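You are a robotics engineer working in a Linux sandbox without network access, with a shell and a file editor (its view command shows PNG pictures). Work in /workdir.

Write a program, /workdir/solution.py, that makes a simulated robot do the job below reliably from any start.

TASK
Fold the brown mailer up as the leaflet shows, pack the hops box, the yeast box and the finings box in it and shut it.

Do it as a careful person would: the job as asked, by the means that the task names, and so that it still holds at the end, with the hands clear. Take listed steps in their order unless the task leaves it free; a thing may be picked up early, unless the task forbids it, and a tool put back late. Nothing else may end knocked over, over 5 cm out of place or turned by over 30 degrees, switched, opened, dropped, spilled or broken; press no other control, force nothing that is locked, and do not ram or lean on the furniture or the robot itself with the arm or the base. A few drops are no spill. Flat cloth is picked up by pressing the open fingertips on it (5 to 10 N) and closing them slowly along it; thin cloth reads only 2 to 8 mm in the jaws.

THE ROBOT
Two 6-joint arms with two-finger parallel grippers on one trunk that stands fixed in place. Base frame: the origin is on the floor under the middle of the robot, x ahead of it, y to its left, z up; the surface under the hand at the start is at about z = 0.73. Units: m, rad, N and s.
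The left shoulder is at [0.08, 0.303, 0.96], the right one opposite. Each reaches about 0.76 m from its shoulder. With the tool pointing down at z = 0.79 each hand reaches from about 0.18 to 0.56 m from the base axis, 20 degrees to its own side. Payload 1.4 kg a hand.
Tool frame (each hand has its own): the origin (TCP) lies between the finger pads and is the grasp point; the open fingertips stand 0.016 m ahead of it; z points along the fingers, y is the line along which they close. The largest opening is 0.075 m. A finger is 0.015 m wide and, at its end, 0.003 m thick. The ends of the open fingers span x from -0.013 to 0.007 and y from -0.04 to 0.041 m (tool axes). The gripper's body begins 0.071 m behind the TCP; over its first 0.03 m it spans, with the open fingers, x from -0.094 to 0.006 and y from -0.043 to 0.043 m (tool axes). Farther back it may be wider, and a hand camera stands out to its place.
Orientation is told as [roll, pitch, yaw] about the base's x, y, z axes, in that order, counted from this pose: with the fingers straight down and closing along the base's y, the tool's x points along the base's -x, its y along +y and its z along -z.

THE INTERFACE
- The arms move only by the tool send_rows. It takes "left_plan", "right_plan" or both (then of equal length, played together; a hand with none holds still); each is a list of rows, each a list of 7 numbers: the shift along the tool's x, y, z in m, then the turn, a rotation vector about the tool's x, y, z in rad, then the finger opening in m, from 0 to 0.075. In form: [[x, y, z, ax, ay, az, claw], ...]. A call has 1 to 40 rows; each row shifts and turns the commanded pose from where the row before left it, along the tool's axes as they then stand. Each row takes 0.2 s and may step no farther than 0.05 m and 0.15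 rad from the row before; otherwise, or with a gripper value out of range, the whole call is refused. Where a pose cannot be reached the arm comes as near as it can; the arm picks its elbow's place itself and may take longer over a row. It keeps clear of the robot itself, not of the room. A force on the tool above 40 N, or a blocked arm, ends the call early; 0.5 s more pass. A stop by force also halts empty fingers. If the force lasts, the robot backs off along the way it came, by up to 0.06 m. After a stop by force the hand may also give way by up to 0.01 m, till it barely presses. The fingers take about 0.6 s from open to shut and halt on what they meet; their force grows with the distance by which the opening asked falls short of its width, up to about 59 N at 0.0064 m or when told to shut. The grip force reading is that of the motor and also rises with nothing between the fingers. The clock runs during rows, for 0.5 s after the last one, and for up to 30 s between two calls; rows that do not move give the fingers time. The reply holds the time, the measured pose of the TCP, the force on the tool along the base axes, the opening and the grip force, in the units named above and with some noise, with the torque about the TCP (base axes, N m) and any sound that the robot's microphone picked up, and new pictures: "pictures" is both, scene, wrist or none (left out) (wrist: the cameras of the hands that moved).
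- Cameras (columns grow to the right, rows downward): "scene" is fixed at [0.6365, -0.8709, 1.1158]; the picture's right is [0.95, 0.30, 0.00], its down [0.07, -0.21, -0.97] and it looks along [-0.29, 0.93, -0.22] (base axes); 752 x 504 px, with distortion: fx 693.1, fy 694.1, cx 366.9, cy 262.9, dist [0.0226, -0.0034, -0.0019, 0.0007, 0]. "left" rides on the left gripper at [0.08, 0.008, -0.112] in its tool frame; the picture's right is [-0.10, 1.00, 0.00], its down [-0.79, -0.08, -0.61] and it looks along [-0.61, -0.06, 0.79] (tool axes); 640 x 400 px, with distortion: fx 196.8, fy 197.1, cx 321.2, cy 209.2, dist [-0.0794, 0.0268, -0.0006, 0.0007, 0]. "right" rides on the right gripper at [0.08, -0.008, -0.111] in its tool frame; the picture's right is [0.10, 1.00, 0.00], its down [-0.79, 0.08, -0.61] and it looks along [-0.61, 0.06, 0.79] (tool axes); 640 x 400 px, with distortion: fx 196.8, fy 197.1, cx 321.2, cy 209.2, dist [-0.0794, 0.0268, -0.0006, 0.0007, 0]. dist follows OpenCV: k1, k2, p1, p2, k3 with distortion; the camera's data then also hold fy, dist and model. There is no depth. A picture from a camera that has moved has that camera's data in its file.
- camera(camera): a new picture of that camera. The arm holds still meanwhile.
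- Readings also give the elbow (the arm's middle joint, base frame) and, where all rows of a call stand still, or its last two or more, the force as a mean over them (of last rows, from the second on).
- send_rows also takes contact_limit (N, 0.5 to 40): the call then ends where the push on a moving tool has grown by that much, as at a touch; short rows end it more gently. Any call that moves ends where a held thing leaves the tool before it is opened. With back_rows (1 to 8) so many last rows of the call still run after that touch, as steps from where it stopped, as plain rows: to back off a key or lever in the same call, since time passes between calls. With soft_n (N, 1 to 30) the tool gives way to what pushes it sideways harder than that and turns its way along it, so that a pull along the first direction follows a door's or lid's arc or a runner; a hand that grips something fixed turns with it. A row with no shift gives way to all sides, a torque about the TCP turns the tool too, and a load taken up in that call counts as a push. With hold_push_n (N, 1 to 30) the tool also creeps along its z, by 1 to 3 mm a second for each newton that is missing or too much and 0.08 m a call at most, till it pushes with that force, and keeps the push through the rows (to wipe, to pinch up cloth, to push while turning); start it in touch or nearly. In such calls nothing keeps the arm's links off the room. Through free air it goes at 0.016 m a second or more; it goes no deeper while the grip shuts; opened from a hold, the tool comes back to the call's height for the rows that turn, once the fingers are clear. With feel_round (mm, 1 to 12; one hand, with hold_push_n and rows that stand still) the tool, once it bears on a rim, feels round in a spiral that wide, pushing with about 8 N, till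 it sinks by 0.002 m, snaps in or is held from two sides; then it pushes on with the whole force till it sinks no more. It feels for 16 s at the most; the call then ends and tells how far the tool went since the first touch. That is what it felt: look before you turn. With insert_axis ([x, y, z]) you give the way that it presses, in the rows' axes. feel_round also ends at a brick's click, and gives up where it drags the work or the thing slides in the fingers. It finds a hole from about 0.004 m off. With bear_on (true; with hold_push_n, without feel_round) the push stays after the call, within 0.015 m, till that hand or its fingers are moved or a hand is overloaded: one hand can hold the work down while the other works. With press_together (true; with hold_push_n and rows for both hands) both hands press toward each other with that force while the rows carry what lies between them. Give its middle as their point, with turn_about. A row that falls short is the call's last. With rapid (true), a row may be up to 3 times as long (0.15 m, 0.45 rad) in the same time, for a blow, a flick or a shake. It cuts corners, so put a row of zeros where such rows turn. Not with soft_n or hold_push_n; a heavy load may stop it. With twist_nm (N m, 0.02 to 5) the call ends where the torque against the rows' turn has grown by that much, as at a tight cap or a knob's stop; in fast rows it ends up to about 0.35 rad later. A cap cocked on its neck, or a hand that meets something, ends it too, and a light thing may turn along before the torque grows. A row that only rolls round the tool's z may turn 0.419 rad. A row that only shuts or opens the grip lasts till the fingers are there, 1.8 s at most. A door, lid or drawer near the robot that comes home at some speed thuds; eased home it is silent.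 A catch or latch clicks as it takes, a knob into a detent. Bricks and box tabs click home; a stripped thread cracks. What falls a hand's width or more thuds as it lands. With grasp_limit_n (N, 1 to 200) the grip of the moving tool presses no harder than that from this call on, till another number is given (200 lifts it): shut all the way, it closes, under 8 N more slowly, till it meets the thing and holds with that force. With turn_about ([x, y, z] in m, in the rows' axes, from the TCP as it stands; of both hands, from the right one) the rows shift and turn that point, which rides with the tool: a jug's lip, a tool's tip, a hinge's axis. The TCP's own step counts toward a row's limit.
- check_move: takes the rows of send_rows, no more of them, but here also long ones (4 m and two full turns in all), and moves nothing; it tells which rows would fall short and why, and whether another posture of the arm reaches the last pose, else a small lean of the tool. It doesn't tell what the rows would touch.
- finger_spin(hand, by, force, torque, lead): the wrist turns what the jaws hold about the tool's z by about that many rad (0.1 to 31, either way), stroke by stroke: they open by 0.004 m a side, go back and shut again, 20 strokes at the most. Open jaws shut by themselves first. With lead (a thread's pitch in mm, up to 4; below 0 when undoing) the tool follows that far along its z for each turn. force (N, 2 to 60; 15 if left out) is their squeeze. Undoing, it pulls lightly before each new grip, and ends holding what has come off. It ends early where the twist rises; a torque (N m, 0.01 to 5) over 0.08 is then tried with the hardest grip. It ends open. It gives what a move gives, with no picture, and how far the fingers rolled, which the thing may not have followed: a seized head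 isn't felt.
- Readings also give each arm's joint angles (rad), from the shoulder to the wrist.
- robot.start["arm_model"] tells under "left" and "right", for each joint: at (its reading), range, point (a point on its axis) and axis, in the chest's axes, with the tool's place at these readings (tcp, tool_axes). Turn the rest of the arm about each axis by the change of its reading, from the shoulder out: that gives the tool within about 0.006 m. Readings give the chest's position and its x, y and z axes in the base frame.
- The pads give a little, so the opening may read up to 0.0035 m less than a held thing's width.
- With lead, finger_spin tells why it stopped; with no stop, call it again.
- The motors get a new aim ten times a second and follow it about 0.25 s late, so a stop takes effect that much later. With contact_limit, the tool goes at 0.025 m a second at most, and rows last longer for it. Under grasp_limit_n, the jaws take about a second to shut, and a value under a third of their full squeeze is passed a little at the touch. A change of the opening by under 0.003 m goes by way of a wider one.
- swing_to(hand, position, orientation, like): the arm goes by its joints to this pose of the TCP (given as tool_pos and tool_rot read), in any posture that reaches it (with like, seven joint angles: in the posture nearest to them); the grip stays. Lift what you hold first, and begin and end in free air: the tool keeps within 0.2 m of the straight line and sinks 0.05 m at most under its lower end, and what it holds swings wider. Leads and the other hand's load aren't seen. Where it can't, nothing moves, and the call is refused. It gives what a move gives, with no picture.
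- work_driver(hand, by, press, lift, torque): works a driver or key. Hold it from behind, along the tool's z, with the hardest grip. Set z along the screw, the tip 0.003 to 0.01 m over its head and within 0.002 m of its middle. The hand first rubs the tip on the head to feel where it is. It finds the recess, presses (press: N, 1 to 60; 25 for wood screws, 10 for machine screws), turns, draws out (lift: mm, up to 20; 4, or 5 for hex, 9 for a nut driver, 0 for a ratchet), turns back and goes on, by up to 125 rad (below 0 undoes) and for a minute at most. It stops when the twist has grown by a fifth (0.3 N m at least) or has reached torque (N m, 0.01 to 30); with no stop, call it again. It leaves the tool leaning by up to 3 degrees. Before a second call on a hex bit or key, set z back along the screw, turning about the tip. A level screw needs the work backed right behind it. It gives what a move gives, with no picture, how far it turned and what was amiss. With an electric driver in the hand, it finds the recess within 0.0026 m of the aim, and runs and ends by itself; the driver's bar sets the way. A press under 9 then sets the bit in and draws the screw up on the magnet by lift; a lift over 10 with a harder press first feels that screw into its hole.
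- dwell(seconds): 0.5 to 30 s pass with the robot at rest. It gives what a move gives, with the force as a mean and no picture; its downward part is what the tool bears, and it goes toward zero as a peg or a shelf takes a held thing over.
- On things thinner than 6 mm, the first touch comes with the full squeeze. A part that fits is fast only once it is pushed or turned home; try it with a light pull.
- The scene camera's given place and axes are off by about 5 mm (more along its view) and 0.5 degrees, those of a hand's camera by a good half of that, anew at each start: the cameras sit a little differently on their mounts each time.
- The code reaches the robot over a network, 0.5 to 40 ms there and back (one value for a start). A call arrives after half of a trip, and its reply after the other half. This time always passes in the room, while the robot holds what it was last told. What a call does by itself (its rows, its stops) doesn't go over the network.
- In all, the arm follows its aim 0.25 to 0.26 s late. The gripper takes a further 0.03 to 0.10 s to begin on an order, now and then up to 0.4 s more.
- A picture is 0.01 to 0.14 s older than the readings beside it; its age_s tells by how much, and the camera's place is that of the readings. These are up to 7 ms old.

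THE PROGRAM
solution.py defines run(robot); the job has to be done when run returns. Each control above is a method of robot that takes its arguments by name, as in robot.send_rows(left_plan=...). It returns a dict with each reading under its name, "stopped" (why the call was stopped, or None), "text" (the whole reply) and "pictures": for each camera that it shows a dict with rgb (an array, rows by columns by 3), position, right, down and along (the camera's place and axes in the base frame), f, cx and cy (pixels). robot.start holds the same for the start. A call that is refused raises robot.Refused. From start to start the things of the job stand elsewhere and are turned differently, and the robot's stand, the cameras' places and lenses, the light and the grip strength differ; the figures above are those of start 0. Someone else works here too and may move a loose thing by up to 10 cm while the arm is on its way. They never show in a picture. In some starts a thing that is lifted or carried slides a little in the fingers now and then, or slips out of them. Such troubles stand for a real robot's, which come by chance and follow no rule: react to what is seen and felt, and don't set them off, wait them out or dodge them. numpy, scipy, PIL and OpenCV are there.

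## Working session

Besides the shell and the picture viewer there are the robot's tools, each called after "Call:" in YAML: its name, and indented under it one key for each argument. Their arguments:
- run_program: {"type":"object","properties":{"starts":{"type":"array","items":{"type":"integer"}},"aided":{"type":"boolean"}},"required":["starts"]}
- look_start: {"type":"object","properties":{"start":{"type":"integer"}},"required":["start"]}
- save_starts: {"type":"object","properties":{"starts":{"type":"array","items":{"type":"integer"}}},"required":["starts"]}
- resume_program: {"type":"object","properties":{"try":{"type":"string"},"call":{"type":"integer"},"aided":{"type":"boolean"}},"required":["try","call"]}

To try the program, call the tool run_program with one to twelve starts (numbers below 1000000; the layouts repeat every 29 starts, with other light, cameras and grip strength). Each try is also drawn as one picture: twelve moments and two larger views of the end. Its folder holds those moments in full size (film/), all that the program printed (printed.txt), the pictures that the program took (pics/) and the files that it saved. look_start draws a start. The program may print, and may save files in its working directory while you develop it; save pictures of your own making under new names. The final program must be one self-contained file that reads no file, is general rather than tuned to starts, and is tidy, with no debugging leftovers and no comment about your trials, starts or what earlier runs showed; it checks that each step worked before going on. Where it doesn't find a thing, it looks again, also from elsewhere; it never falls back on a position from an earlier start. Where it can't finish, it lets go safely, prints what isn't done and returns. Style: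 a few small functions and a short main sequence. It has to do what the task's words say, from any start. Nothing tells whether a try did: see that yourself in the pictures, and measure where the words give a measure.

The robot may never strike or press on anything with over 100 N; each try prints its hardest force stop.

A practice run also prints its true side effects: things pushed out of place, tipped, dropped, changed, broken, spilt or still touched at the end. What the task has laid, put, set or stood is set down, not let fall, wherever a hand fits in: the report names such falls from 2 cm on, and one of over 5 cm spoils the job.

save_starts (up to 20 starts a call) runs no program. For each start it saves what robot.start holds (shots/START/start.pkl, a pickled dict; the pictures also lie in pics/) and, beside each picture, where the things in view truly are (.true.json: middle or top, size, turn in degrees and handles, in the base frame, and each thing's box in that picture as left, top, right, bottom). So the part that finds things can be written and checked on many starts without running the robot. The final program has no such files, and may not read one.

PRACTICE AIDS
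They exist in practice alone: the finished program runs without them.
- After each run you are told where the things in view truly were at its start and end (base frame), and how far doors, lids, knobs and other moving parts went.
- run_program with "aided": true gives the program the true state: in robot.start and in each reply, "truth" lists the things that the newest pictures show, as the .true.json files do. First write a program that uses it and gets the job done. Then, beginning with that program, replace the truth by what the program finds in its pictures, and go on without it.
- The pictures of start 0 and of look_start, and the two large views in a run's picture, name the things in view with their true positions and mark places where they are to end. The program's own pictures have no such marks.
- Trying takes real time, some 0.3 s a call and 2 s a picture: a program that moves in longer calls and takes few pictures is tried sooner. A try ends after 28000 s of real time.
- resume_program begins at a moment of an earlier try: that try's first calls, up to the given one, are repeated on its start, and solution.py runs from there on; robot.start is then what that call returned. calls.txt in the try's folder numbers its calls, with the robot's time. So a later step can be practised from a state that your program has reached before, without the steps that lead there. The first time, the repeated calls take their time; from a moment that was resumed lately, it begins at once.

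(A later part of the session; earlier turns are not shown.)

```bash
cd /workdir && cat src/b_card.py src/c_survey.py
```

```text
# ---------------------------------------------------------------- the mailer

def both_halves(half):
    return half + [(u, -v) for u, v in half[::-1]]


def cut_panels():
    """Each panel of the blank: its parent, a point of its crease, the way it extends, its outline."""
    panels = {
        "base": (None, (0, 0), (1, 0), both_halves([(61.4, 98.3), (-61.4, 98.3)])),
        "front": ("base", (-61.4, 0), (-1, 0), both_halves([(-61.4, 95), (-130.3, 95)])),
        "back": ("base", (61.4, 0), (1, 0), both_halves([(61.4, 95), (130.4, 95)])),
        "lid": ("back", (130.4, 0), (1, 0), both_halves([(130.4, 87), (250.1, 87)])),
        "tuck": ("lid", (250.1, 0), (1, 0), both_halves([(250.1, 83), (292, 82), (302, 79), (309, 72), (312, 62)]))}
    ear = [(64.5, 95), (64.5, 150), (68, 153.5), (113, 153.5), (126.5, 131), (129.5, 95)]
    inner = [(58, 174.3), (55.5, 242), (44, 242), (43, 245.5), (22, 245.5), (21, 242)]
    wing = [(134, 87), (137, 106), (146, 120), (162, 135), (182, 148), (222, 148), (243, 87)]
    for side in SIDES:
        for name, parent, crease, outline in (
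                ("front ear", "front", 95, [(-u, v) for u, v in ear]),
                ("back ear", "back", 95, ear),
                ("outer", "base", 98.3, [(62, 98.3), (62, 167.3), (-62, 167.3), (-62, 98.3)]),
                ("top", ("outer", side), 167.3, [(58, 167.3), (58, 174.3), (-58, 174.3), (-58, 167.3)]),
                ("inner", ("top", side), 174.3, inner + [(-u, v) for u, v in inner[::-1]]),
                ("wing", "lid", 87, wing)):
            panels[name, side] = parent, (0, crease * side), (0, side), [(u, v * side) for u, v in outline]
    return panels


def rim_of(outline, spacing=5):
    """Points along an outline and the outward direction at each."""
    corners = np.array(outline, float)
    sense = np.sign(cv2.contourArea(corners.astype(np.float32), oriented=True))
    points, normals = [], []
    for a, b in zip(corners, np.roll(corners, -1, 0)):
        length = np.linalg.norm(b - a)
        count = int(length / spacing) if length > 7.5 else 0
        for k in range(count):
            points.append((*(a + (b - a) * (k + 0.5) / count), 1.5))
            normals.append(np.array([b[1] - a[1], a[0] - b[0], 0]) * sense / length)
    return np.array(points), np.array(normals)


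PANELS = cut_panels()
RIMS = {name: rim_of(panel[3]) for name, panel in PANELS.items()}
HULLS = {name: rim_of(cv2.convexHull(np.float32(panel[3]))[:, 0], 7.5) for name, panel in PANELS.items()}
HULLS = {name: np.unique(np.c_[n, (p * n).sum(1)].round(4), axis=0) for name, (p, n) in HULLS.items()}


class Mailer:
    """Where the mailer lies (x, y, yaw) and how far each crease is folded."""

    def __init__(self, place, folds=None):
        self.place = np.array(place, float)
        self.folds = dict(folds or dict.fromkeys(PANELS, 0.0))

    def frames(self):
        """For each panel, the frame that takes it from the flat blank to where it is."""
        frames = {None: on_table(*self.place)}
        for name, (parent, crease, way, _) in PANELS.items():
            axes = turned(np.radians(self.folds[name]) * np.array([way[1], -way[0], 0]))
            pivot = np.array([*crease, 1.5])
            frames[name] = frames[parent] @ frame(pivot - axes @ pivot, axes)
        del frames[None]
        return frames

    def rims(self):
        """Points on the panels' rims, with the outward direction and the face's normal at each."""
        parts = [(carry(matrix, RIMS[name][0]), RIMS[name][1] @ matrix[:3, :3].T,
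                  np.tile(matrix[:3, 2], (len(RIMS[name][0]), 1))) for name, matrix in self.frames().items()]
        return [np.concatenate(column) for column in zip(*parts)]

    def hit(self, eye, points):
        """Whether the ray from the eye through each point meets card."""
        met = np.zeros(len(points), bool)
        for name, matrix in self.frames().items():
            start, rays = carry(np.linalg.inv(matrix), eye), (points - eye) @ matrix[:3, :3]
            reach = (1.5 - start[2]) / (rays[:, 2] + 1e-9)
            spots = start + rays * reach[:, None]
            met |= (reach > 0) & (spots @ HULLS[name][:, :3].T < HULLS[name][:, 3] + 0.5).all(1)
        return met

    def stop(self, side, u, v, z, yaw=0, lean=0, pitch=0, opening=0, finger=0, push=(0, 0, 0)):
        """A stop for a hand, given for the left side in the mailer's axes and mirrored for the right.

        With finger +1 or -1 the place is that of the pad on the hand's +y or -y side."""
        middle = np.array([u, v, z]) - hand_axes(yaw, lean, pitch)[:, 1] * finger * opening / 2
        place = carry(on_table(*self.place), middle * (1, side, 1))
        force = on_table(*self.place)[:3, :3] @ np.multiply(push, (1, side, 1))
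        return np.r_[place, self.place[2] + yaw * side, lean * side, pitch, opening, force]


# ---------------------------------------------------------------- seeing the card

class Edges:
    """The mailer's outline against the table, sought in a picture near where it is expected."""

    def __init__(self, picture, camera, mailer, search):
        points, outward, faces = mailer.rims()
        eye = camera[:3, 3]
        along = np.cross(outward, faces)
        beyond = np.cross(along, points - eye)
        beyond *= (np.sign((beyond * outward).sum(1)) / np.linalg.norm(beyond, axis=1))[:, None]
        offsets = faces * 1.5 * np.sign((faces * beyond).sum(1))[:, None]
        points = points + offsets
        pixels = picture.project(camera, points)
        chosen = np.flatnonzero(picture.shows(pixels))
        scale = np.linalg.norm(points - eye, axis=1)[:, None] / picture.lens[0, 0]
        for margin in (1, 4):
            chosen = chosen[~mailer.hit(eye, (points + beyond * margin * scale)[chosen])]
        points, pixels = points[chosen], pixels[chosen]
        across = (picture.project(camera, points + along[chosen]) - pixels)[:, ::-1] * (1, -1)
        sense = np.sign(((picture.project(camera, points + beyond[chosen]) - pixels) * across).sum(1))
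        across *= (sense / (np.linalg.norm(across, axis=1) + 1e-9))[:, None]
        shift, found = self.seek(picture, pixels, across, search)
        self.picture, self.expected, self.index = picture, chosen, chosen[found]
        self.offsets, self.across = offsets[self.index], across[found]
        self.pixels = (pixels + shift[:, None] * across)[found]

    @staticmethod
    def seek(picture, pixels, across, search):
        """Along each line, the sharpest step from the darker, redder card to the table."""
        steps = np.arange(-search - 4, search + 4.01, 0.5)
        spots = pixels[:, None] + steps[None, :, None] * across[:, None]
        red, green, blue = (map_coordinates(picture.logs[..., k], [spots[..., 1], spots[..., 0]], order=1,
                                            mode="nearest") for k in range(3))
        warmth, redness = red - blue, red - green
        likely = (warmth[:, 16:] > 0.2) & (warmth[:, :-16] > 0.25) & (redness[:, :-16] - redness[:, 16:] > 0.03)
        slope = green[:, 10:-6] - green[:, 6:-10]
        rows, best = np.arange(len(pixels)), np.where(likely, slope, 0)[:, 1:-1].argmax(1) + 1
        before, peak, after = slope[rows, best - 1], slope[rows, best], slope[rows, best + 1]
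        fine = np.clip(0.25 * (before - after) / (before - 2 * peak + after - 1e-9), -0.25, 0.25)
        return steps[8:-8][best] + fine, likely[rows, best] & (peak > 0.06)

    def misses(self, camera, points):
        """How far (pixels) the rim points are from the edges that were found."""
        pixels = self.picture.project(camera, points[self.index] + self.offsets)
        return ((pixels - self.pixels) * self.across).sum(1)


def robust_fit(misses, values, usual, spread, noise, outlier=1, rounds=4):
    """Values that make the misses small, heeding outliers little, and their covariance."""
    for _ in range(rounds):
        now = misses(values)
        slopes = np.array([(misses(values + step) - now) / step.sum() for step in np.diag(spread * 1e-3)]).T
        weights = 1 / (noise ** 2 + (now / outlier) ** 2)
        covariance = np.linalg.inv(slopes.T @ (slopes * weights[:, None]) + np.diag(spread ** -2.0))
        values = values - covariance @ (slopes.T @ (weights * now) + (values - usual) / spread ** 2)
    return values, covariance


def place_camera(picture, mailer):
    """Where the camera truly is, going by the flat blank: its frame, the covariance, the edges that agree."""
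    camera, points, error = picture.camera(), mailer.rims()[0], np.zeros(6)
    for search in (24, 16, 10, 6, 4, 3):
        edges = Edges(picture, camera @ nudge(error), mailer, search)
        spread = np.r_[[12] * 3, [0.05] * 3] * (0.45 if search > 6 else 1)
        error, covariance = robust_fit(lambda x: edges.misses(camera @ nudge(x), points), error, 0, spread,
                                       max(0.5, search / 6), rounds=6)
    camera = camera @ nudge(error)
    return camera, covariance, int((np.abs(edges.misses(camera, points)) < 1).sum())


def finger_marks(picture):
    """Points on the fingertips, in the hand's frame, with the pixels at which they show."""
    for finger in (1, -1):
        mark = np.array([7.2, finger * (picture.opening / 2 + 1.1), -3])
        x, y = np.round(picture.project(picture.mount, mark)).astype(int) - 14
        crop = cv2.resize(picture.rgb[y:y + 28, x:x + 28].max(2).astype(np.float32), None, fx=5, fy=5,
                          interpolation=cv2.INTER_CUBIC)
        dark, light = np.percentile(crop[-20:], 8), np.median(crop[:50])
        mask = crop < (dark + light) / 2
        top = np.argmax(mask.sum(1) >= 6)
        if light > 2 * dark and 5 < top < 120 and 6 <= mask[top + 6].sum() < 40:
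            yield mark, np.array([x, y]) + (np.array([np.flatnonzero(mask[top + 6]).mean(), top]) - 2) / 5


def calibrate(rig, mailer, sightings):
    """Fit both arms' errors and the blank's place to pictures of the flat blank.

    A sighting is a picture, the camera's frame in the mailer's axes and that frame's covariance."""
    arms, size = list(rig.arms.values()), len(TRIM_USUAL)
    slack = np.diag(np.r_[[0.4] * 3, [0.0015] * 3] ** 2)
    weights = [np.linalg.cholesky(np.linalg.inv(4 * covariance + slack)).T for _, _, covariance in sightings]
    marks = [(picture, *mark) for picture, _, _ in sightings if picture.opening > 70 for mark in finger_marks(picture)]

    def misses(values):
        trims = {arm: TRIM_USUAL + TRIM_SPREAD * values[k * size:(k + 1) * size] for k, arm in enumerate(arms)}
        blank = on_table(*(mailer.place + values[-3:]))
        views = [weight @ difference(blank @ camera, picture.camera(trims[picture.arm]))
                 for (picture, camera, _), weight in zip(sightings, weights)]
        tips = [(picture.project(picture.mount @ nudge(trims[picture.arm][12:18]), mark) - pixel) / 0.5
                for picture, mark, pixel in marks]
        return np.concatenate(views + tips)

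    values = np.concatenate([(arm.trim - TRIM_USUAL) / TRIM_SPREAD for arm in arms] + [np.zeros(3)])
    for outlier in (30, 6, 3, 2.5):
        values, _ = robust_fit(misses, values, 0, np.r_[np.ones(2 * size), 50, 50, 10], 1, outlier, rounds=1)
    for k, arm in enumerate(arms):
        arm.trim = TRIM_USUAL + TRIM_SPREAD * values[k * size:(k + 1) * size]
    quality = np.median(np.abs(misses(values)))
    mailer.place += values[-3:]
    return quality


# Views of the flat blank: a sideways shift of both hands, then x, y, z, yaw, lean and pitch of the left one.
SURVEY = ((0, -30, 170, 170, 0, -10, 0), (-80, 20, 140, 90, -80, 0, -25), (-90, 60, 140, 130, -40, -20, -20),
          (-70, -30, 140, 80, 20, -30, 0), (0, 30, 150, 70, -90, 10, 0), (80, 80, 150, 90, 0, -25, -15),
          (90, -20, 140, 130, -70, -15, -10), (70, 40, 140, 80, -20, 0, 8), (0, -20, 150, 70, 10, -5, -25),
          (0, 50, 170, 150, -60, 15, 5))


def survey(rig, mailer):
    """Look at the flat blank from many postures, to learn where the hands truly are."""
    anchor = Mailer((np.clip(mailer.place[0], 330, 360), np.clip(mailer.place[1], -50, 50), 0))
    sightings = []
    for shift, u, v, z, *angles in SURVEY:
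        stops = {side: anchor.stop(side, u, v + shift * side, z, *angles, opening=75) for side in SIDES}
        rig.move({side: [stop] * 2 for side, stop in stops.items()}, pictures="wrist")
        for picture in rig.pictures():
            camera, covariance, agreeing = place_camera(picture, mailer)
            if agreeing > 80:
                sightings.append((picture, np.linalg.inv(on_table(*mailer.place)) @ camera, covariance))
    print(len(sightings), calibrate(rig, mailer, sightings))
```

```bash
cd /workdir && cat src/d_moves.py src/e_fold.py src/z_dev.py; cat mk; cat dev/x8.py dev/x9.py dev/ed.py dev/shot.py dev/load.py
```

```text
# ---------------------------------------------------------------- basic moves

TRAVEL_HEIGHT = 130


def way_to(rig, side, stop, height=TRAVEL_HEIGHT):
    """Stops that lead up, across and down to a stop."""
    now = rig.arms[side].stop
    return [at_height(now, max(now[2], height)), at_height(stop, max(stop[2], height)), stop]


def travel(rig, stops, height=TRAVEL_HEIGHT, **options):
    return rig.move({side: way_to(rig, side, stop, height) for side, stop in stops.items()}, **options)


def rest_stop(side):
    return Mailer((0, 0, 0)).stop(side, 330, 290, 170, -35, 0, -10, 75)


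def across(mailer, side, u, v, yaw=0, finger=1, pitch=-15):
    """Stops for a finger that works across the crease at (u, v): so far out from it, so high, leaning so."""
    out = hand_axes(yaw, 0, 0)[:2, 1] * finger

    def stop(distance, z, lean, opening=0, inward=0, down=0):
        return mailer.stop(side, *((u, v) + out * distance), z, yaw, lean * finger, pitch, opening, finger,
                           (*(-out * inward), -down))
    return stop


def land(rig, stops, height=TRAVEL_HEIGHT):
    """Set the fingertips down at these stops; how much higher than expected each hand finds its ground."""
    travel(rig, {side: at_height(stop, stop[2] + 10) for side, stop in stops.items()}, height)
    rig.move({side: [np.r_[at_height(stop, stop[2] - 0.5)[:7], 0, 0, -4]] for side, stop in stops.items()}, speed=20)
    return {side: np.eye(10)[2] * (rig.arms[side].tip[2, 3] - stop[2]) for side, stop in stops.items()}


def lift_edge(rig, side, flap, length, hold, angle, force, follow=0.6):
    """Bend a flap up off the table by friction on its edge, while the other hand holds the card down."""
    def stop(turn, down=0):
        return flap(length * cos(turn), length * sin(turn) + 1, follow * turn - 11, 60, force * cos(turn),
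                    force * sin(turn) + down) + ground[side]

    ground = land(rig, {side: flap(length + 3, 1, -11, 73), -side: hold})
    show(rig, D.m, "land %s %s" % (rig.reply[SIDE_NAME[side] + "_ft_force"],[g[2].round(1) for g in ground.values()]), side, -side)
    rig.move({side: [flap(length - 2.5, 1, -11, 60, 2, 2.5) + ground[side]] * 2, -side: [hold + ground[-side]] * 2})
    show(rig, D.m, "touch %s" % rig.reply[SIDE_NAME[side] + "_ft_force"], side, -side)
    rig.move({side: [stop(0, 3)]})
    show(rig, D.m, "load %s" % rig.reply[SIDE_NAME[side] + "_ft_force"], side, -side)
    rig.move({side: [stop(0, down) for down in (2, 1, 0, -1, -2)] + [stop(turn, -3) for turn in (1, 3, 6)]})
    show(rig, D.m, "met %s" % rig.reply[SIDE_NAME[side] + "_ft_force"], side, -side)
    rig.move({side: [stop(turn, -2) for turn in np.linspace(10, angle, 8)]}, speed=40)
    show(rig, D.m, "lifted %s" % rig.reply[SIDE_NAME[-side] + "_ft_force"], side)
    rig.move({side: [flap(length * cos(angle) + 8, length * sin(angle), follow * angle - 11, 60),
                     flap(length + 14, length * sin(angle), -11, 60)]})
    return ground


# ---------------------------------------------------------------- folding

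WORK_PLACE = (390, 0, 0)


def slide(rig, mailer, place):
    """Drag the blank to a place, under the fingertips of both hands."""
    def stop(side, at, z, push=(0, 0, 0)):
        return np.r_[Mailer(at).stop(side, 20, 135, z, -50, 0, -10)[:7], push]

    def drag(side):
        way = (stop(side, place, 0) - stop(side, mailer.place, 0))[:2]
        push = (*(way * 4 / (np.linalg.norm(way) + 3)), -5)
        return [stop(side, at, 3, push) for at in np.linspace(mailer.place, place, 5)] + [stop(side, place, 3)]

    travel(rig, {side: stop(side, mailer.place, 14) for side in SIDES})
    rig.move({side: [stop(side, mailer.place, 3, (0, 0, -5))] for side in SIDES}, speed=40)
    rig.move({side: drag(side) + [stop(side, place, 30)] for side in SIDES}, speed=70)


def start_lid(rig, mailer, side, angle=70):
    """Lift the lid by friction on the side edge of its tuck flap, till the back crease keeps it off the table."""
    def stop(turn, v, opening, inward=0, down=0, z=1):
        return at_lid(mailer, side, turn, turn, 143, v, -10, 0.3 * turn - 34, opening, -z, (0, -inward, -down))

    hold = mailer.stop(-side, 25, 60, 3, -70, 0, -25, 50, push=(0, 0, -19))
    ground = land(rig, {side: stop(0, 87, 73), -side: hold}, 40)
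    rig.move({side: [stop(0, 80.5, 60, 2, 2.5) + ground[side]] * 2, -side: [hold + ground[-side]] * 2})
    show(rig, mailer, "touch %.1f" % ground[side][2], side)
    rig.move({side: [stop(0, 83, 60, 6.5, down) + ground[side] for down in (4, 4, 3, 2, 1, 0, -1, -2)]
              + [stop(turn, 83, 60, 6.5, -2) + ground[side] for turn in (0.5, 1, 2, 4)]}, speed=60)
    show(rig, mailer, "caught", side)
    for part in np.split(np.linspace(8, angle, 12), 3):
        rig.move({side: [stop(turn, 83, 60, 6.5, -1) for turn in part]}, speed=60)
        show(rig, mailer, "lifted", side)
    rig.move({side: [stop(turn, 83, 60, 4) for turn in np.linspace(angle, 35, 6)] + [stop(35, 105, 75)]})
    rig.move({-side: [at_height(hold, 30)]})


def at_lid(mailer, side, wall, lid, along, v, lean, pitch, opening, under=0, push=(0, 0, 0)):
    """A stop for jaws that come at the lid from its side, for these slopes of back wall and lid.

    Lean and pitch count as if the lid lay flat; the lower pad is so far under its outer face."""
    u = 61.4 + 69 * cos(wall) + along * cos(lid) + (under + 1.5) * sin(lid)
    z = 1.5 + 69 * sin(wall) + along * sin(lid) - (under + 1.5) * cos(lid)
    angles = Rotation.from_euler("YXY", (-lid, lean, pitch), degrees=True).as_euler("ZXY", degrees=True)
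    return mailer.stop(side, u, v, z, *angles, opening, 1, push)


def stand_back_wall(rig, mailer, side):
    """Raise the lid, and by it fold the back wall flat on the base, from where it springs back upright."""
    def held(wall, lid, at=mailer):
        return opened(at_lid(at, side, wall, lid, 82, 72, -90, 30, 3), 0)

    slope = mailer.folds["back"]
    hold = mailer.stop(-side, 35, 163, 3, 0, -25, -15, push=(0, 0, -15))
    travel(rig, {side: at_lid(mailer, side, slope, slope, 150, 125, -52, -30, 60, 22), -side: at_height(hold, 12)}, 30)
    rig.move({side: [at_lid(mailer, side, slope, slope, 150, 58, -52, -30, 60, 22)], -side: [hold]}, speed=80)
    show(rig, mailer, "caged", side)
    rig.move({side: [at_lid(mailer, side, turn, turn, 150, 58, np.interp(turn, (60, 115), (-52, -90)),
                            np.interp(turn, (40, 110), (-30, 30)), 60, np.interp(turn, (60, 115), (18, 0)))
                     for turn in np.linspace(slope, 122, 14)]})
    show(rig, mailer, "raised", side)
    rig.move({side: [at_lid(mailer, side, 119, 125, 82, 72, -90, 30, 20)] + [held(119, 125)] * 4})
    show(rig, mailer, "pinched", side)
    rig.move({-side: [at_height(hold, 20), rest_stop(-side)]})
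    rig.move({side: [held(wall, 125) for wall in np.linspace(119, 182, 8)]}, speed=60)
    show(rig, mailer, "flat", side)
    rig.wait(8)
    there = Mailer(WORK_PLACE)
    rig.move({side: [held(wall, min(125, wall - 18)) for wall in np.linspace(175, 100, 8)] + [held(100, 82, there)]})
    rig.move({side: [opened(held(100, 82, there), 75)] * 3 + [at_lid(there, side, 100, 82, 130, 190, -90, 30, 75, 36)]})

# ---- dev
LOCAL=False
import os,pickle,time,traceback
np.set_printoptions(precision=1,suppress=True,linewidth=220)
START=int(os.getcwd().split('start')[-1].split('/')[0]) if 'start' in os.getcwd() else -1
TN={'front wall':'front','back wall':'back','lid':'lid','tuck flap':'tuck'}
for _s in SIDES:
    for _a,_b in (('front ear','front ear'),('back ear','back ear'),('outer wall','outer'),('wall top','top'),('inner wall','inner'),('lid wing','wing')): TN[SIDE_NAME[_s]+' '+_a]=(_b,_s)
def short(k): return k[:2].upper() if isinstance(k,str) else SIDE_NAME[k[1]][0]+''.join(w[0] for w in k[0].split())
class D:
    log=[];folds=dict.fromkeys(PANELS,0.0);place=np.zeros(3);tilt=0;z=0;sounds=[];n=0;things={};seen=set()
_take=Rig.take
def take(self,reply):
    _take(self,reply);D.n+=1
    if 'truth' in reply:
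        D.seen=set()
        for t in reply['truth']:
            n=t['name'].replace('brown mailer ','');D.things[n]=t
            if n in TN: D.folds[TN[n]]=t['now'];D.seen.add(TN[n])
            if n=='brown mailer': D.place=np.array([t['centre'][0]*1000,t['centre'][1]*1000,(t['yaw']+270)%360-180]);D.tilt=t['tilt'];D.z=t['centre'][2]*1000-731
    extra=[l for l in reply['text'].split('\n') if l and not l.startswith(('t:','left_','right_','chest','left joints','right joints','stops so far'))]
    if extra: print('   #%d'%D.n,' / '.join(extra)[:200])
    D.log.append(dict(n=D.n,t=reply['t'],folds=dict(D.folds),place=D.place,tilt=D.tilt,z=D.z,pictures=[p for p in self.pictures() if not p.__dict__.pop('logs') is None],tips={s:a.tip for s,a in self.arms.items()},stops={s:a.stop for s,a in self.arms.items()},lag={s:a.aim-a.q for s,a in self.arms.items()},opening={s:a.opening for s,a in self.arms.items()},force={s:reply[a.name+'_ft_force'] for s,a in self.arms.items()},things=dict(D.things)))
Rig.take=take
def show(rig,m,tag,*sides):
    M=np.linalg.inv(on_table(*m.place));out=[]
    for s in sides:
        a=rig.arms[s];out.append('%s e%s w%.1f'%(a.name[0],(M[:3,:3]@(a.tip[:3,3]-a.stop[:3])).round(0).astype(int),a.opening))
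    d=np.r_[carry(M,[*D.place[:2],0])[:2],D.place[2]-m.place[2]].round(0).astype(int)
    print(D.n,tag,*out,'m',d,*(['tilt',D.tilt,'z%.0f'%D.z] if D.tilt or abs(D.z)>1 else []),' '.join('%s%s%.0f'%(short(k),'=' if k in D.seen else '~',v) for k,v in D.folds.items() if abs(v)>0.9))
def keep(rig,m):
    if not LOCAL: pickle.dump(({s:a.__dict__ for s,a in rig.arms.items()},D.folds,m.__dict__),open('/workdir/cache/state_%d_%d.pkl'%(START,D.n),'wb'));print('kept',D.n)


def restore(robot,n):
    rig=Rig(robot);m=Mailer((0,0,0));A,D.folds,m.__dict__=pickle.load(open('/workdir/cache/state_%d_%d.pkl'%(START,n),'rb'))
    for s in SIDES: rig.arms[s].__dict__.update(A[s])
    D.n=n-1;rig.take(robot.start);return rig,m


def sync(m): m.place=D.place.copy();m.folds=dict(D.folds)
def begin(robot):
    rig=Rig(robot);D.n=-1;rig.take(robot.start);m=Mailer(D.place)
    for s in sorted(SIDES,key=lambda s:-s*rig.arms[s].stop[1]): rig.swing(s,np.array([340,260*s,180,0,0,0,75.,0,0,0]))
    f='/workdir/cache/cal_%d.pkl'%START
    if os.path.exists(f):
        tr,m.place=pickle.load(open(f,'rb'))
        for s in SIDES: rig.arms[s].trim=tr[s]
    else:
        survey(rig,m)
        G=on_table(*D.place)@np.linalg.inv(on_table(*m.place[:2],D.place[2]))
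        for a in rig.arms.values(): a.trim[6:8]+=G[:2,3]
        m.place[:2]=D.place[:2]
        pickle.dump(({s:a.trim for s,a in rig.arms.items()},m.place),open(f,'wb'))
    return rig,m
def run(robot):
    try: trial(robot)
    except Exception: traceback.print_exc()
    pickle.dump(D.log,open('log.pkl','wb')) if False else pickle.dump([{**e,'pictures':[dict(rgb=p.rgb,lens=p.lens,distortion=p.distortion,mount=p.camera(),name=p.arm.name if p.arm else 'scene') for p in e['pictures']]} for e in D.log],open('log.pkl','wb'))
#!/bin/bash
cat /workdir/src/[a-z]_*.py /workdir/dev/$1.py > /workdir/solution.py; python -m py_compile /workdir/solution.py
def trial(robot):
    rig,m=begin(robot);D.m=m
    for side,name,u,v,L,pitch,lean,P,follow in ((-1,'back ear',92,95,58.5,-15,-11,10,.4),):
        flap=across(m,side,u,v,pitch=pitch);hold=m.stop(-side,u,135,4,-20,-8,-20,0,push=(0,0,-17));key=name,side
        travel(rig,{side:flap(40,70,0,75),-side:at_height(hold,40)},40,pictures='wrist');m.place=D.place.copy();p0=m.place.copy()
        g=land(rig,{side:flap(L+3,1,lean,70),-side:hold},20)
        stop=lambda t,down:flap(L*cos(t),L*sin(t)+1,follow*t+lean,60,P*cos(t),P*sin(t)+down)+g[side]
        rig.move({side:[flap(L-3,1,lean,60,3,6)+g[side],stop(0,7)],-side:[hold+g[-side]]*2})
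        rig.move({side:[stop(0,d) for d in (5,3,1,-1)]+[stop(t,-1) for t in (2,5,9,14,20,26,32,38,44)]},speed=30)
        rig.move({side:[flap(L,L,lean,70),flap(L+15,L,lean,70)]});print('set',D.folds[key])
    def peg(a):
        if a<=90: P=np.interp(a,(30,90),(3,0));return flap(L*cos(a)+2,max(3,L*sin(a)-11),-20,0,P*cos(a),P*sin(a))
        return flap(46*cos(a)+4*sin(a),2.5+46*sin(a)-3*cos(a),-15)
    def inner(a): return flap(46*cos(a)-5*sin(a),3+46*sin(a)+2*cos(a),8)
    def fold(to,wait=0,speed=80):
        a0=D.folds[key];travel(rig,{side:peg(a0)+np.eye(10)[1]*side*18},70)
        rig.move({side:[peg(a) for a in np.linspace(a0,to,10)]},speed=80)
        if wait: rig.wait(wait)
        pk=D.folds[key];f=rig.reply[SIDE_NAME[side]+'_ft_force']
        rig.move({side:[peg(a) for a in np.linspace(to,to*.4,10)]+[peg(to*.4)+np.eye(10)[1]*side*18]},speed=speed);print('fold %.0f'%pk,wait,'->',D.folds[key],end=' | ')
    def back(by,wait=0):
        a0=D.folds[key];travel(rig,{side:inner(a0+18)},70)
        rig.move({side:[inner(a) for a in np.linspace(a0+18,max(0,a0-by),6)]},speed=80)
        if wait: rig.wait(wait)
        pk=D.folds[key]
        rig.move({side:[inner(a) for a in np.linspace(max(0,a0-by),a0+18,6)]},speed=80);print('back %.0f'%pk,wait,'->',D.folds[key],end=' | ')
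    fold(70);fold(70);back(10);back(20);back(40);fold(70);print()
    fold(130);fold(130);fold(130,10);fold(130,10);back(10);back(25);back(45);back(90);fold(100);fold(130);print()
    fold(172);back(15);back(30);back(50);back(50,8);fold(130);fold(172,10);rig.wait(20);print(D.folds[key])
def trial(robot):
    rig,m=begin(robot);D.m=m;s=1
    hold=m.stop(-s,45,25,4,-90,-12,-20,0,push=(0,0,-26))
    lift_edge(rig,s,across(m,s,-61.4,24,-90,-1,-20),69,hold,42,9);show(rig,m,'free');sync(m)
    a0=m.folds['front']
    if a0<5: return
    flap=across(m,s,-61.4,80,-90,-1,-35);depth=min(14,69*sin(a0)-4)
    hold=m.stop(-s,28,80,4,-90,10,-33,0,push=(0,0,-22));g=land(rig,{-s:hold},20);rig.move({-s:[hold+g[-s]]})
    rig.move({s:[flap(85,20,-18),flap(85,69*sin(a0)-depth,-18)]})
    for A in np.split(np.linspace(a0,100,12),4):
        rig.move({s:[flap(69*cos(a)+2,69*sin(a)-depth,-18,0,P*cos(a)+2*sin(a),P*sin(a)-2*cos(a)) for a in A for P in [np.interp(a,(30,90),(4,0))]]},speed=60);show(rig,m,'a%d'%A[-1],s)
    for a in (110,125,135,145,155,165,175,180):
        rig.move({s:[flap(55*cos(a)+4*sin(a),1.5+55*sin(a)-3*cos(a),-15,0,2.5*sin(a),-2.5*cos(a))]},speed=60);show(rig,m,'a%d %s'%(a,rig.reply['left_ft_force']),s)
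        if rig.arms[s].tip[2,3]-rig.arms[s].stop[2]>7: break
    rig.wait(6)
    rig.move({s:[flap(-20,60,-10),flap(0,110,-10)]},pictures='both');show(rig,m,'free')
    keep(rig,m)
def sub(f,*pairs):
    f='/workdir/'+f;s=open(f).read()
    for a,b in zip(pairs[::2],pairs[1::2]):
        assert a in s,a
        s=s.replace(a,b)
    open(f,'w').write(s)
def func(f,name,new):
    "replace a top-level def/class"
    import re
    f='/workdir/'+f;s=open(f).read();m=re.search(r'^(def|class) %s\b.*?(?=^\S|\Z)'%name,s,re.S|re.M)
    s=s[:m.start()]+(new.strip()+'\n\n\n' if new else '')+s[m.end():] if m else s.rstrip()+'\n\n\n'+new.strip()
    open(f,'w').write(s.rstrip()+'\n')
from sim import *
r=Fake((385,0,0));r.film=pickle.load(open('/workdir/cache/film.pkl','rb'));r.shots(*[eval(a) for a in sys.argv[1:]])
import glob,pickle,time,sys,os
os.environ.setdefault('OMP_NUM_THREADS','1');os.environ.setdefault('OPENBLAS_NUM_THREADS','1')
for _f in sorted(glob.glob('/workdir/src/[a-y]_*.py')): exec(compile(open(_f).read(),_f,'exec'))
np.set_printoptions(precision=2,suppress=True,linewidth=220)
from common import truth,start,save,tile
def true_place(T):
    m=T['brown mailer']; return np.array([m['centre'][0]*1000,m['centre'][1]*1000,(m['yaw']+90+180)%360-180])
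```

```bash
cd /workdir && cat dev/sim.py; cat shots/6/pics/*scene*.true.json | head -c 3500
```

```text
"""local replica: python sim.py xN [x y psi] [k=v ...]"""
exec(open('/workdir/dev/load.py').read())
import mujoco,copy
OPT=dict(mu=0.5,pad=0.65,M=0.7,seed=0,err=0,con=1,start=6)
def prism(poly,z0,z1): return [(u,v,z) for u,v in poly for z in (z0,z1)]
def nm(k): return k if isinstance(k,str) else SIDE_NAME[k[1]][0]+'_'+k[0].replace(' ','')
def f(a): return ' '.join('%.6f'%x for x in np.ravel(a)/1000)
SL=[(0,-5,4,3),(3,-10,7,3.2),(20,-28,7,6),(39,-42,7,11.5),(53,-58,7,16),(61,-90,7,19),(75,-90,7,20)]
def box(lo,hi): return [(x,y,z) for x in (lo[0],hi[0]) for y in (lo[1],hi[1]) for z in (lo[2],hi[2])]
def cyl(x,r,z0,z1): return prism([(x+r*cos(a),r*sin(a)) for a in range(0,360,45)],z0,z1)
def build(place):
    A=[]
    def geom(n,v,extra): A.append('<mesh name="%s" vertex="%s"/>'%(n,f(np.array(v,float))));return '<geom name="%s" type="mesh" mesh="%s" %s/>'%(n,n,extra)
    def panel(k,o):
        par,c,d,poly=PANELS[k];c=np.array([*c,1.5])
        if k[0]=='inner': poly=[p for p in poly if abs(p[1])<243]
        s='<body name="%s" pos="%s">'%(nm(k),f(c-o)) if par else '<body name="base" pos="%s" euler="0 0 %f"><freejoint/>'%(f([*place[:2],1.5]),np.radians(place[2]))
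        if par: s+='<joint name="%s" axis="%d %d 0" range="-1.5 3.1" damping="0.0015" armature="2e-5" frictionloss="0.001"/>'%(nm(k),d[1],-d[0])
        s+=geom(nm(k),np.array(prism(poly,0,3))-c,'density="170" contype="1" conaffinity="7" friction="%f"'%OPT['mu'])
        return s+''.join(panel(j,c) for j in PANELS if PANELS[j][0]==k)+'</body>'
    def arm(s):
        n='L' if s>0 else 'R';W=WRIST_TO_TIP;G='contype="2" conaffinity="5" density="300" '
        J=[((60,300*s,230),(0,0,-s)),((20,0,0),(0,1,0)),((0,0,264),(0,1,0)),((-60,0,245),(0,1,0)),((0,0,74),(-s,0,0)),((0,0,0),(0,0,-s))];x=''
        for i,(p,a) in enumerate(J):
            kp=KP[i];x+='<body pos="%s" gravcomp="1"><inertial pos="0 0 0" mass="0.3" diaginertia="1e-3 1e-3 1e-3"/><joint name="%s%d" axis="%d %d %d" ref="%f" stiffness="%f" damping="%f" armature="%f" frictionloss="%f" solimpfriction="0.99 0.999 0.001"/>'%(f(p),n,i,*a,np.pi/2*(i==4),kp,kp*.08,kp*5e-4,kp*FRICTION_LAG[i])
        x+=geom(n+'body',box((-94,-43,-110),(6,43,-75))+W,G)+geom(n+'motor',cyl(-44,30,-215,-100)+W,G)+geom(n+'cam',box((68,8*s-21,-150),(106,8*s+21,-122))+W,G)+geom(n+'brk',box((-14,-12,-140),(70,12,-130))+W,G)
        for g in (1,-1):
            x+='<body gravcomp="1"><joint name="%sf%d" type="slide" axis="0 %d 0" damping="250" armature="2"/>'%(n,g,g)
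            for j,(a,b) in enumerate(((0,3),(2,5),(4,7))):
                x+=geom(n+('tip','mid','top')[j]+'+-'[g*s<0],np.array([(xx,g*y,-d) for d,x0,x1,t in SL[a:b] for xx in (x0,x1) for y in (0,t)])+W,G+'friction="%f"'%OPT['pad'])
            x+='</body>'
        x+='</body></body>'+geom(n+'j5',box((-100,-30,44),(30,30,106)),G)
        return x+'</body>'*4
    B=panel('base',0)+arm(1)+arm(-1)
    return mujoco.MjModel.from_xml_string('<mujoco><compiler angle="radian"/><option timestep="0.001" integrator="implicitfast" cone="elliptic" impratio="10" noslip_iterations="2"><flag multiccd="enable"/></option><default><geom solref="0.003 1" solimp="0.98 0.999 0.0005"/></default><asset>%s</asset><worldbody><geom name="table" type="plane" size="2 2 1" contype="4" conaffinity="3" friction="0.4"/>%s</worldbody><equality><joint joint1="Lf1" joint2="Lf-1" solref="0.003 1"/><joint joint1="Rf1" joint2="Rf-1" solref="0.003 1"/></equality></mujoco>'%(''.join(A),B))
KP=[300,300,300,20,20,10]
GB=np.concatenate([np.array(lo)+np.array([[i,j,k] for i in (0,.33,.67,1) for j in (0,.5,1) for k in (0,.5,1)])*(np.array(hi)-lo) for lo,hi in (((-88,-52,-88),(15,52,-15)),((-100,-60,-125),(18,45,-68)),((68,-8,-150),(104,25,-120)),((-80,-36,-220),(-8,36,-125)))])
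def guard(F):
    P={s:carry(F[s],GB*(1,s,1)) for s in SIDES};o={}
    for s in SIDES: dx=P[s][:,0]-150;dz=P[s][:,2]-133;o['beam'+'LR'[s<0]]=np.where((dx>0)&(dz>0),np.hypot(dx,dz),np.maximum(dx,dz)).min()
    o['arms']=np.linalg.norm(P[1][:,None]-P[-1],axis=-1).min()-15
    return o
class Fake:
    class Refused(Exception): pass
    def __init__(s,place):
        s.m=m=build(place);s.d=d=mujoco.MjData(m);s.keys=[k for k in PANELS if k!='base'];s.cj=np.array([m.joint(nm(k)).id for k in s.keys]);s.cq=m.jnt_qposadr[s.cj]
        L={'front':190,'back':190,'lid':174,'tuck':166,'front ear':65,'back ear':65,'outer':123,'top':118,'inner':116,'wing':109}
        s.M=np.array([L[k if isinstance(k,str) else k[0]] for k in s.keys])*OPT['M']/1000;s.peak=np.zeros(len(s.cj));s.ref=s.peak.copy();s.creep=s.peak.copy()
        s.k={};s.aq={};s.fq={};s.cmd={};s.w={1:75,-1:75};s.lim={1:59,-1:59};s.tq={};rng=np.random.default_rng(int(OPT['seed']));s.off={}
        for h in SIDES:
            a=s.k[h]=Arm.__new__(Arm);a.side=h;a.foot=frame((60,300*h,230));n='LR'[h<0];s.off[h]=frame(rng.normal(size=3)*OPT['err']*(1,1,.4))
            s.aq[h]=[m.joint(n+str(i)).qposadr[0] for i in range(6)];s.fq[h]=[m.joint(n+'f%d'%g) for g in (1,-1)]
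            s.cmd[h]=hand_frame([340,260*h,180,0,0,0]);s.tq[h]=d.qpos[s.aq[h]]=m.qpos_spring[s.aq[h]]=s.ik(h,s.cmd[h])
            for j in s.fq[h]: d.qpos[j.qposadr[0]]=.0375
        s.touch={};s.worst={};s.film=[];s.latched=set();s.sound='';s.steps(.1);s.start=s.reply()
    def preset(s,folds,peaks={}):
        for k,a in folds.items():
            i=s.keys.index(k);s.d.qpos[s.cq[i]]=np.radians(min(a,90) if k in ('front','back') and ('front ear',1) in folds else a);s.ref[i]=np.radians(a);s.peak[i]=np.radians(peaks.get(k,min(175,a/.55+12)))
        s.steps(.5)
    def ik(s,h,T): return s.k[h].inverse(np.linalg.inv(s.k[h].foot)@s.off[h]@T)
    def steps(s,T,goal=None):
        m,d=s.m,s.d;n=int(round(T/.01));q0=dict(s.tq)
        for i in range(n):
            for h in SIDES:
                if goal and h in goal: s.tq[h]=q0[h]+(goal[h]-q0[h])*(i+1)/n
                m.qpos_spring[s.aq[h]]=s.tq[h];w=sum(d.qpos[j.qposadr[0]] for j in s.fq[h])*1000
                F=np.clip((s.w[h]-w)*9 if s.w[h]>0 else -w*20,-s.lim[h],59);v=sum(d.qvel[j.dofadr[0]] for j in s.fq[h])
                for j in s.fq[h]: d.qfrc_applied[j.dofadr[0]]=F;m.dof_damping[j.dofadr[0]]=max(300,abs(F)/.06)
            a=d.qpos[s.cq];s.peak=np.maximum(s.peak,abs(a));rg=np.maximum(.21,.45*s.peak+.115);s.ref=np.clip(s.ref,a-rg,a+rg)
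            e=.1*(a-s.ref)-s.creep;s.creep+=np.where(e*(a-s.ref-s.creep)>0,e,0)*.01/5
            m.jnt_stiffness[s.cj]=s.M/rg;m.qpos_spring[s.cq]=s.ref+s.creep
            for h in SIDES:
                I=[s.keys.index((k,h)) for k in ('outer','top','inner')]
                if h not in s.latched and abs(a[I[0]]-1.571)<.12 and a[I[1]]+a[I[2]]>3.08 and abs(a[I[1]]-1.571)<.5: s.latched.add(h);s.sound='click'
                if h in s.latched: m.jnt_stiffness[s.cj[I]]=3;m.qpos_spring[s.cq[I]]=np.pi/2
            mujoco.mj_step(m,d,10)
            if i%5==0:
                c6=np.zeros(6);now={}
                for k in range(d.ncon):
                    g=sorted(m.geom(x).name for x in d.contact.geom[k])
                    if g[0][0] in 'LR' or 'table' not in g: mujoco.mj_contactForce(m,d,k,c6);now[':'.join(g)]=now.get(':'.join(g),0)+c6[0]
                for k,v in now.items(): s.touch[k]=max(s.touch.get(k,0),v)
        if OPT.get('watch'):
            for k in range(d.ncon):
                g=sorted(m.geom(x).name for x in d.contact.geom[k])
                if ':'.join(g)==OPT['watch']:
                    mujoco.mj_contactForce(m,d,k,c6);b=d.body(g[1]);R=b.xmat.reshape(3,3);Fr=d.contact.frame[k].reshape(3,3)
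                    print('     w %.1f'%np.degrees(d.joint(g[1]).qpos[0]),(d.contact.pos[k]-b.xpos)@R*1000,'n',Fr[0]@R,'F',c6[:3]@Fr@R)
        s.film.append((D.n+1,d.qpos.copy()))
    def reply(s):
        m,d=s.m,s.d;r=dict(t=d.time,stopped=None,pictures={})
        for h in SIDES:
            T=np.linalg.inv(s.off[h])@s.k[h].foot@s.k[h].forward(d.qpos[s.aq[h]])@TIP_TO_TCP;n=SIDE_NAME[h]
            r.update({n+'_tool_pos':(T[:3,3]+(0,0,730))/1000,n+'_tool_rot':Rotation.from_matrix(T[:3,:3]@FINGERS_DOWN).as_euler('xyz'),n+'_gripper_width':sum(d.qpos[j.qposadr[0]] for j in s.fq[h]),n+'_ft_force':np.zeros(3),n+'_finger_force':0})
        b=d.body('base');R=b.xmat.reshape(3,3);inv={v:k for k,v in TN.items()}
        r['truth']=[dict(name='brown mailer',centre=b.xpos+(0,0,.73),yaw=np.degrees(np.arctan2(R[1,0],R[0,0]))-90,tilt=round(np.degrees(np.arccos(min(1,R[2,2])))))]+[dict(name=inv[k],now=np.degrees(d.qpos[q])) for k,q in zip(s.keys,s.cq)]
        t=['%s %.0f'%kv for kv in s.touch.items() if kv[1]>.3 and OPT['con'] and not (kv[0] in getattr(s,'old',{}) and kv[1]>5 and abs(s.old[kv[0]]-kv[1])<4)]+['!%s %.0f'%kv for kv in s.worst.items() if kv[1]<10]
        r['text']=', '.join(t)+('\nsound: '+s.sound if s.sound else '');s.old=s.touch;s.touch={};s.worst={};s.sound='';return r
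    def go(s,T,goal):
        g=guard(s.cmd)
        for h,q in goal.items(): e=np.minimum(q-JOINT_LOW,JOINT_HIGH-q);g['%sJ%d'%('LR'[h<0],e.argmin()+1)]=e.min()*100
        for k,v in g.items(): s.worst[k]=min(s.worst.get(k,99),v)
        s.steps(T,goal)
    def send_rows(s,left_plan=None,right_plan=None,grasp_limit_n=None,**kw):
        P={h:p for h,p in ((1,left_plan),(-1,right_plan)) if p}
        for i in range(len(next(iter(P.values())))):
            for h,p in P.items():
                r=np.array(p[i]);assert np.linalg.norm(r[:3])<=.05 and np.linalg.norm(r[3:6])<=.15,r
                s.cmd[h]=s.cmd[h]@TIP_TO_TCP@nudge(np.r_[r[:3]*1000,r[3:6]])@np.linalg.inv(TIP_TO_TCP);s.w[h]=r[6]*1000
                if grasp_limit_n: s.lim[h]=min(59,grasp_limit_n)
            s.go(.2,{h:s.ik(h,s.cmd[h]) for h in P})
        s.steps(.5);return s.reply()
    def swing_to(s,hand,position,orientation):
        h=1 if hand=='left' else -1;s.cmd[h]=frame(in_mm(position),Rotation.from_euler('xyz',orientation).as_matrix()@FINGERS_DOWN)@np.linalg.inv(TIP_TO_TCP)
        s.go(1.,{h:s.ik(h,s.cmd[h])});s.steps(.4);return s.reply()
    def dwell(s,seconds): s.steps(seconds);return s.reply()
    def draw(s,q,az,el,sc=0.85,size=(400,330)):
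        m=s.m;d=mujoco.MjData(m);d.qpos[:]=q;mujoco.mj_kinematics(m,d);view=np.array([cos(el)*cos(az),cos(el)*sin(az),-sin(el)]);rt=np.array([sin(az),-cos(az),0]);dn=np.cross(view,rt)
        Z=np.full(size[::-1],1e9);im=np.full((*size[::-1],3),235,np.uint8);C=np.array([rt,dn,view]).T;ctr=np.r_[q[:2]*1000,80]
        for g in range(1,m.ngeom):
            i=m.geom_dataid[g];V=m.mesh_vert[m.mesh_vertadr[i]:][:m.mesh_vertnum[i]];Fa=m.mesh_face[m.mesh_faceadr[i]:][:m.mesh_facenum[i]]
            P=((V@d.geom_xmat[g].reshape(3,3).T+d.geom_xpos[g])*1000-ctr)@C*sc+(size[0]/2,size[1]/2,0);n=m.geom(g).name
            col=np.array((90,110,200) if n[0]=='L' else (90,180,110) if n[0]=='R' else (240,120,90) if 'ear' in n else (235,200,90) if 'inner' in n or 'tuck' in n else (215,165,110))
            for t in P[Fa]:
                nn=np.cross(t[1]-t[0],t[2]-t[0]);nn/=np.linalg.norm(nn)+1e-12
                lo=np.maximum(t[:,:2].min(0).astype(int),0);hi=np.minimum(t[:,:2].max(0).astype(int)+2,size)
                if nn[2]>-.02 or (hi<=lo).any(): continue
                mk=np.zeros((hi-lo)[::-1],np.uint8);cv2.fillConvexPoly(mk,np.int32((t[:,:2]-lo)*16),1,shift=4);y,x=np.nonzero(mk);x=x+lo[0];y=y+lo[1]
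                z=np.clip(t[0,2]-((x-t[0,0])*nn[0]+(y-t[0,1])*nn[1])/nn[2],t[:,2].min(),t[:,2].max());k=z<Z[y,x];Z[y[k],x[k]]=z[k];im[y[k],x[k]]=col*(.62+.38*nn@[.45,-.7,-.55])
        return im
    def shots(s,calls,views=((30,30),),per=1,cols=4,name='a.png'):
        ims=[]
        for c in calls:
            fr=[q for n,q in s.film if n==c] or [s.film[-1][1]]
            for j in np.linspace(0,len(fr)-1,per+1)[1:].astype(int):
                for v in views: im=s.draw(fr[j],*v);cv2.putText(im,str(c),(4,16),0,.6,(0,0,0),1);ims.append(im)
        save(name,tile(ims,cols))
exec(compile(open('/workdir/src/z_dev.py').read(),'z_dev','exec'))
LOCAL=True
def begin(robot):
    rig=Rig(robot);D.n=-1
    for a in rig.arms.values(): a.trim=a.trim*0;a.restart(75)
    rig.take(robot.start);return rig,Mailer(D.place)
if __name__=='__main__':
    for a in sys.argv[2:]:
        if '=' in a: k,v=a.split('=');OPT[k]=eval(v)
    nums=[float(a) for a in sys.argv[2:] if '=' not in a];START=OPT['start']
    exec(compile(open('/workdir/dev/%s.py'%sys.argv[1]).read(),sys.argv[1],'exec'))
    robot=Fake(nums or (385,0,0));t0=time.time()
    try: trial(robot)
    except Exception: traceback.print_exc(limit=-2)
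    print('sim %.0f s in %.0f s'%(robot.d.time,time.time()-t0))
    pickle.dump(robot.film,open('/workdir/cache/film.pkl','wb'))
{"time_s": 0.0, "things": [{"name": "brown mailer", "centre": [0.391, -0.047, 0.731], "size": [0.196, 0.123, 0.003], "yaw": -92.0, "tilt": 0, "foot_top_z": [0.73, 0.733], "box": [327, 318, 453, 389]}, {"name": "hops box", "centre": [0.602, 0.195, 0.738], "size": [0.074, 0.048, 0.017], "yaw": -26.0, "tilt": 0, "foot_top_z": [0.73, 0.747], "box": [102, 397, 191, 454]}, {"name": "brown mailer inside", "top": [0.395, -0.047, 0.733], "size": [0.152, 0.096], "yaw": -92.0}, {"name": "yeast box", "centre": [0.543, -0.317, 0.738], "size": [0.064, 0.044, 0.016], "yaw": -75.0, "tilt": 0, "foot_top_z": [0.73, 0.746], "box": [316, 265, 344, 285]}, {"name": "finings box", "centre": [0.689, -0.358, 0.738], "size": [0.056, 0.038, 0.016], "yaw": -34.0, "tilt": 0, "foot_top_z": [0.73, 0.746], "box": [236, 254, 273, 273]}, {"name": "brown mailer right inner wall", "centre": [0.383, -0.255, 0.731], "handles": [[0.382, -0.281, 0.731]], "moves": "turns", "axis": [-1.0, 0.04, 0.0], "pivot": [0.384, -0.221, 0.731], "now": 0.0, "shut_open": [90.0, 0.0], "box": [379, 287, 459, 307]}, {"name": "brown mailer right wall top", "centre": [0.385, -0.218, 0.731], "moves": "turns", "axis": [-1.0, 0.04, 0.0], "pivot": [0.385, -0.214, 0.731], "now": 0.0, "shut_open": [90.0, 0.0], "box": [379, 300, 457, 308]}, {"name": "brown mailer right front ear", "centre": [0.292, -0.166, 0.731], "handles": [[0.295, -0.188, 0.731]], "moves": "turns", "axis": [-1.0, 0.04, 0.0], "pivot": [0.291, -0.138, 0.731], "now": -0.0, "shut_open": [90.0, 0.0], "box": [455, 312, 502, 330]}, {"name": "brown mailer right outer wall", "centre": [0.386, -0.18, 0.731], "moves": "turns", "axis": [-1.0, 0.04, 0.0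], "pivot": [0.387, -0.145, 0.731], "now": 0.0, "shut_open": [90.0, 0.0], "box": [366, 302, 459, 326]}, {"name": "brown mailer left front ear", "centre": [0.301, 0.079, 0.731], "handles": [[0.306, 0.101, 0.731]], "moves": "turns", "axis": [1.0, -0.04, 0.0], "pivot": [0.298, 0.052, 0.731], "now": -0.0, "shut_open": [90.0, 0.0], "box": [430, 388, 495, 420]}, {"name": "brown mailer right back ear", "centre": [0.481, -0.173, 0.731], "handles": [[0.476, -0.195, 0.731]], "moves": "turns", "axis": [-1.0, 0.04, 0.0], "pivot": [0.484, -0.146, 0.731], "now": 0.0, "shut_open": [90.0, 0.0], "box": [320, 302, 371, 319]}, {"name": "brown mailer front wall", "centre": [0.295, -0.043, 0.731], "moves": "turns", "axis": [0.04, 1.0, 0.0], "pivot": [0.33, -0.045, 0.731], "now": 0.0, "shut_open": [90.0, 0.0], "box": [434, 326, 504, 396]}, {"name": "brown mailer left outer wall", "centre": [0.396, 0.086, 0.731], "moves": "turns", "axis": [1.0, -0.04, 0.0], "pivot": [0.395, 0.051, 0.731], "now": 0.0, "shut_open": [90.0, 0.0], "box": [307, 378, 434, 422]}, {"name": "brown mailer left wall top", "centre": [0.398, 0.124, 0.731], "moves": "turns", "axis": [1.0, -0.04, 0.0], "pivot": [0.398, 0.12, 0.731], "now": 0.0, "shut_open": [90.0, 0.0], "box": [310, 406, 422, 422]}, {"name": "brown mailer left inner wall", "centre": [0.399, 0.161, 0.731], "handles": [[0.4, 0.187, 0.731]], "moves": "turns", "axis": [1.0, -0.04, 0.0], "pivot": [0.398, 0.127, 0.731], "now": 0.0, "shut_open": [90.0, 0.0], "box": [291, 409, 421, 460]}, {"name": "brown mailer back wall", "centre": [0.487, -0.051, 0.731], "moves": "turns", "axis": [-0.04, -1.0, 0.0], "pivot": [0.453, -0.049, 0.731], "now": -0.0, "shut_open": [90.0, 0.0], "box": [271, 314, 365, 378]}]}
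```

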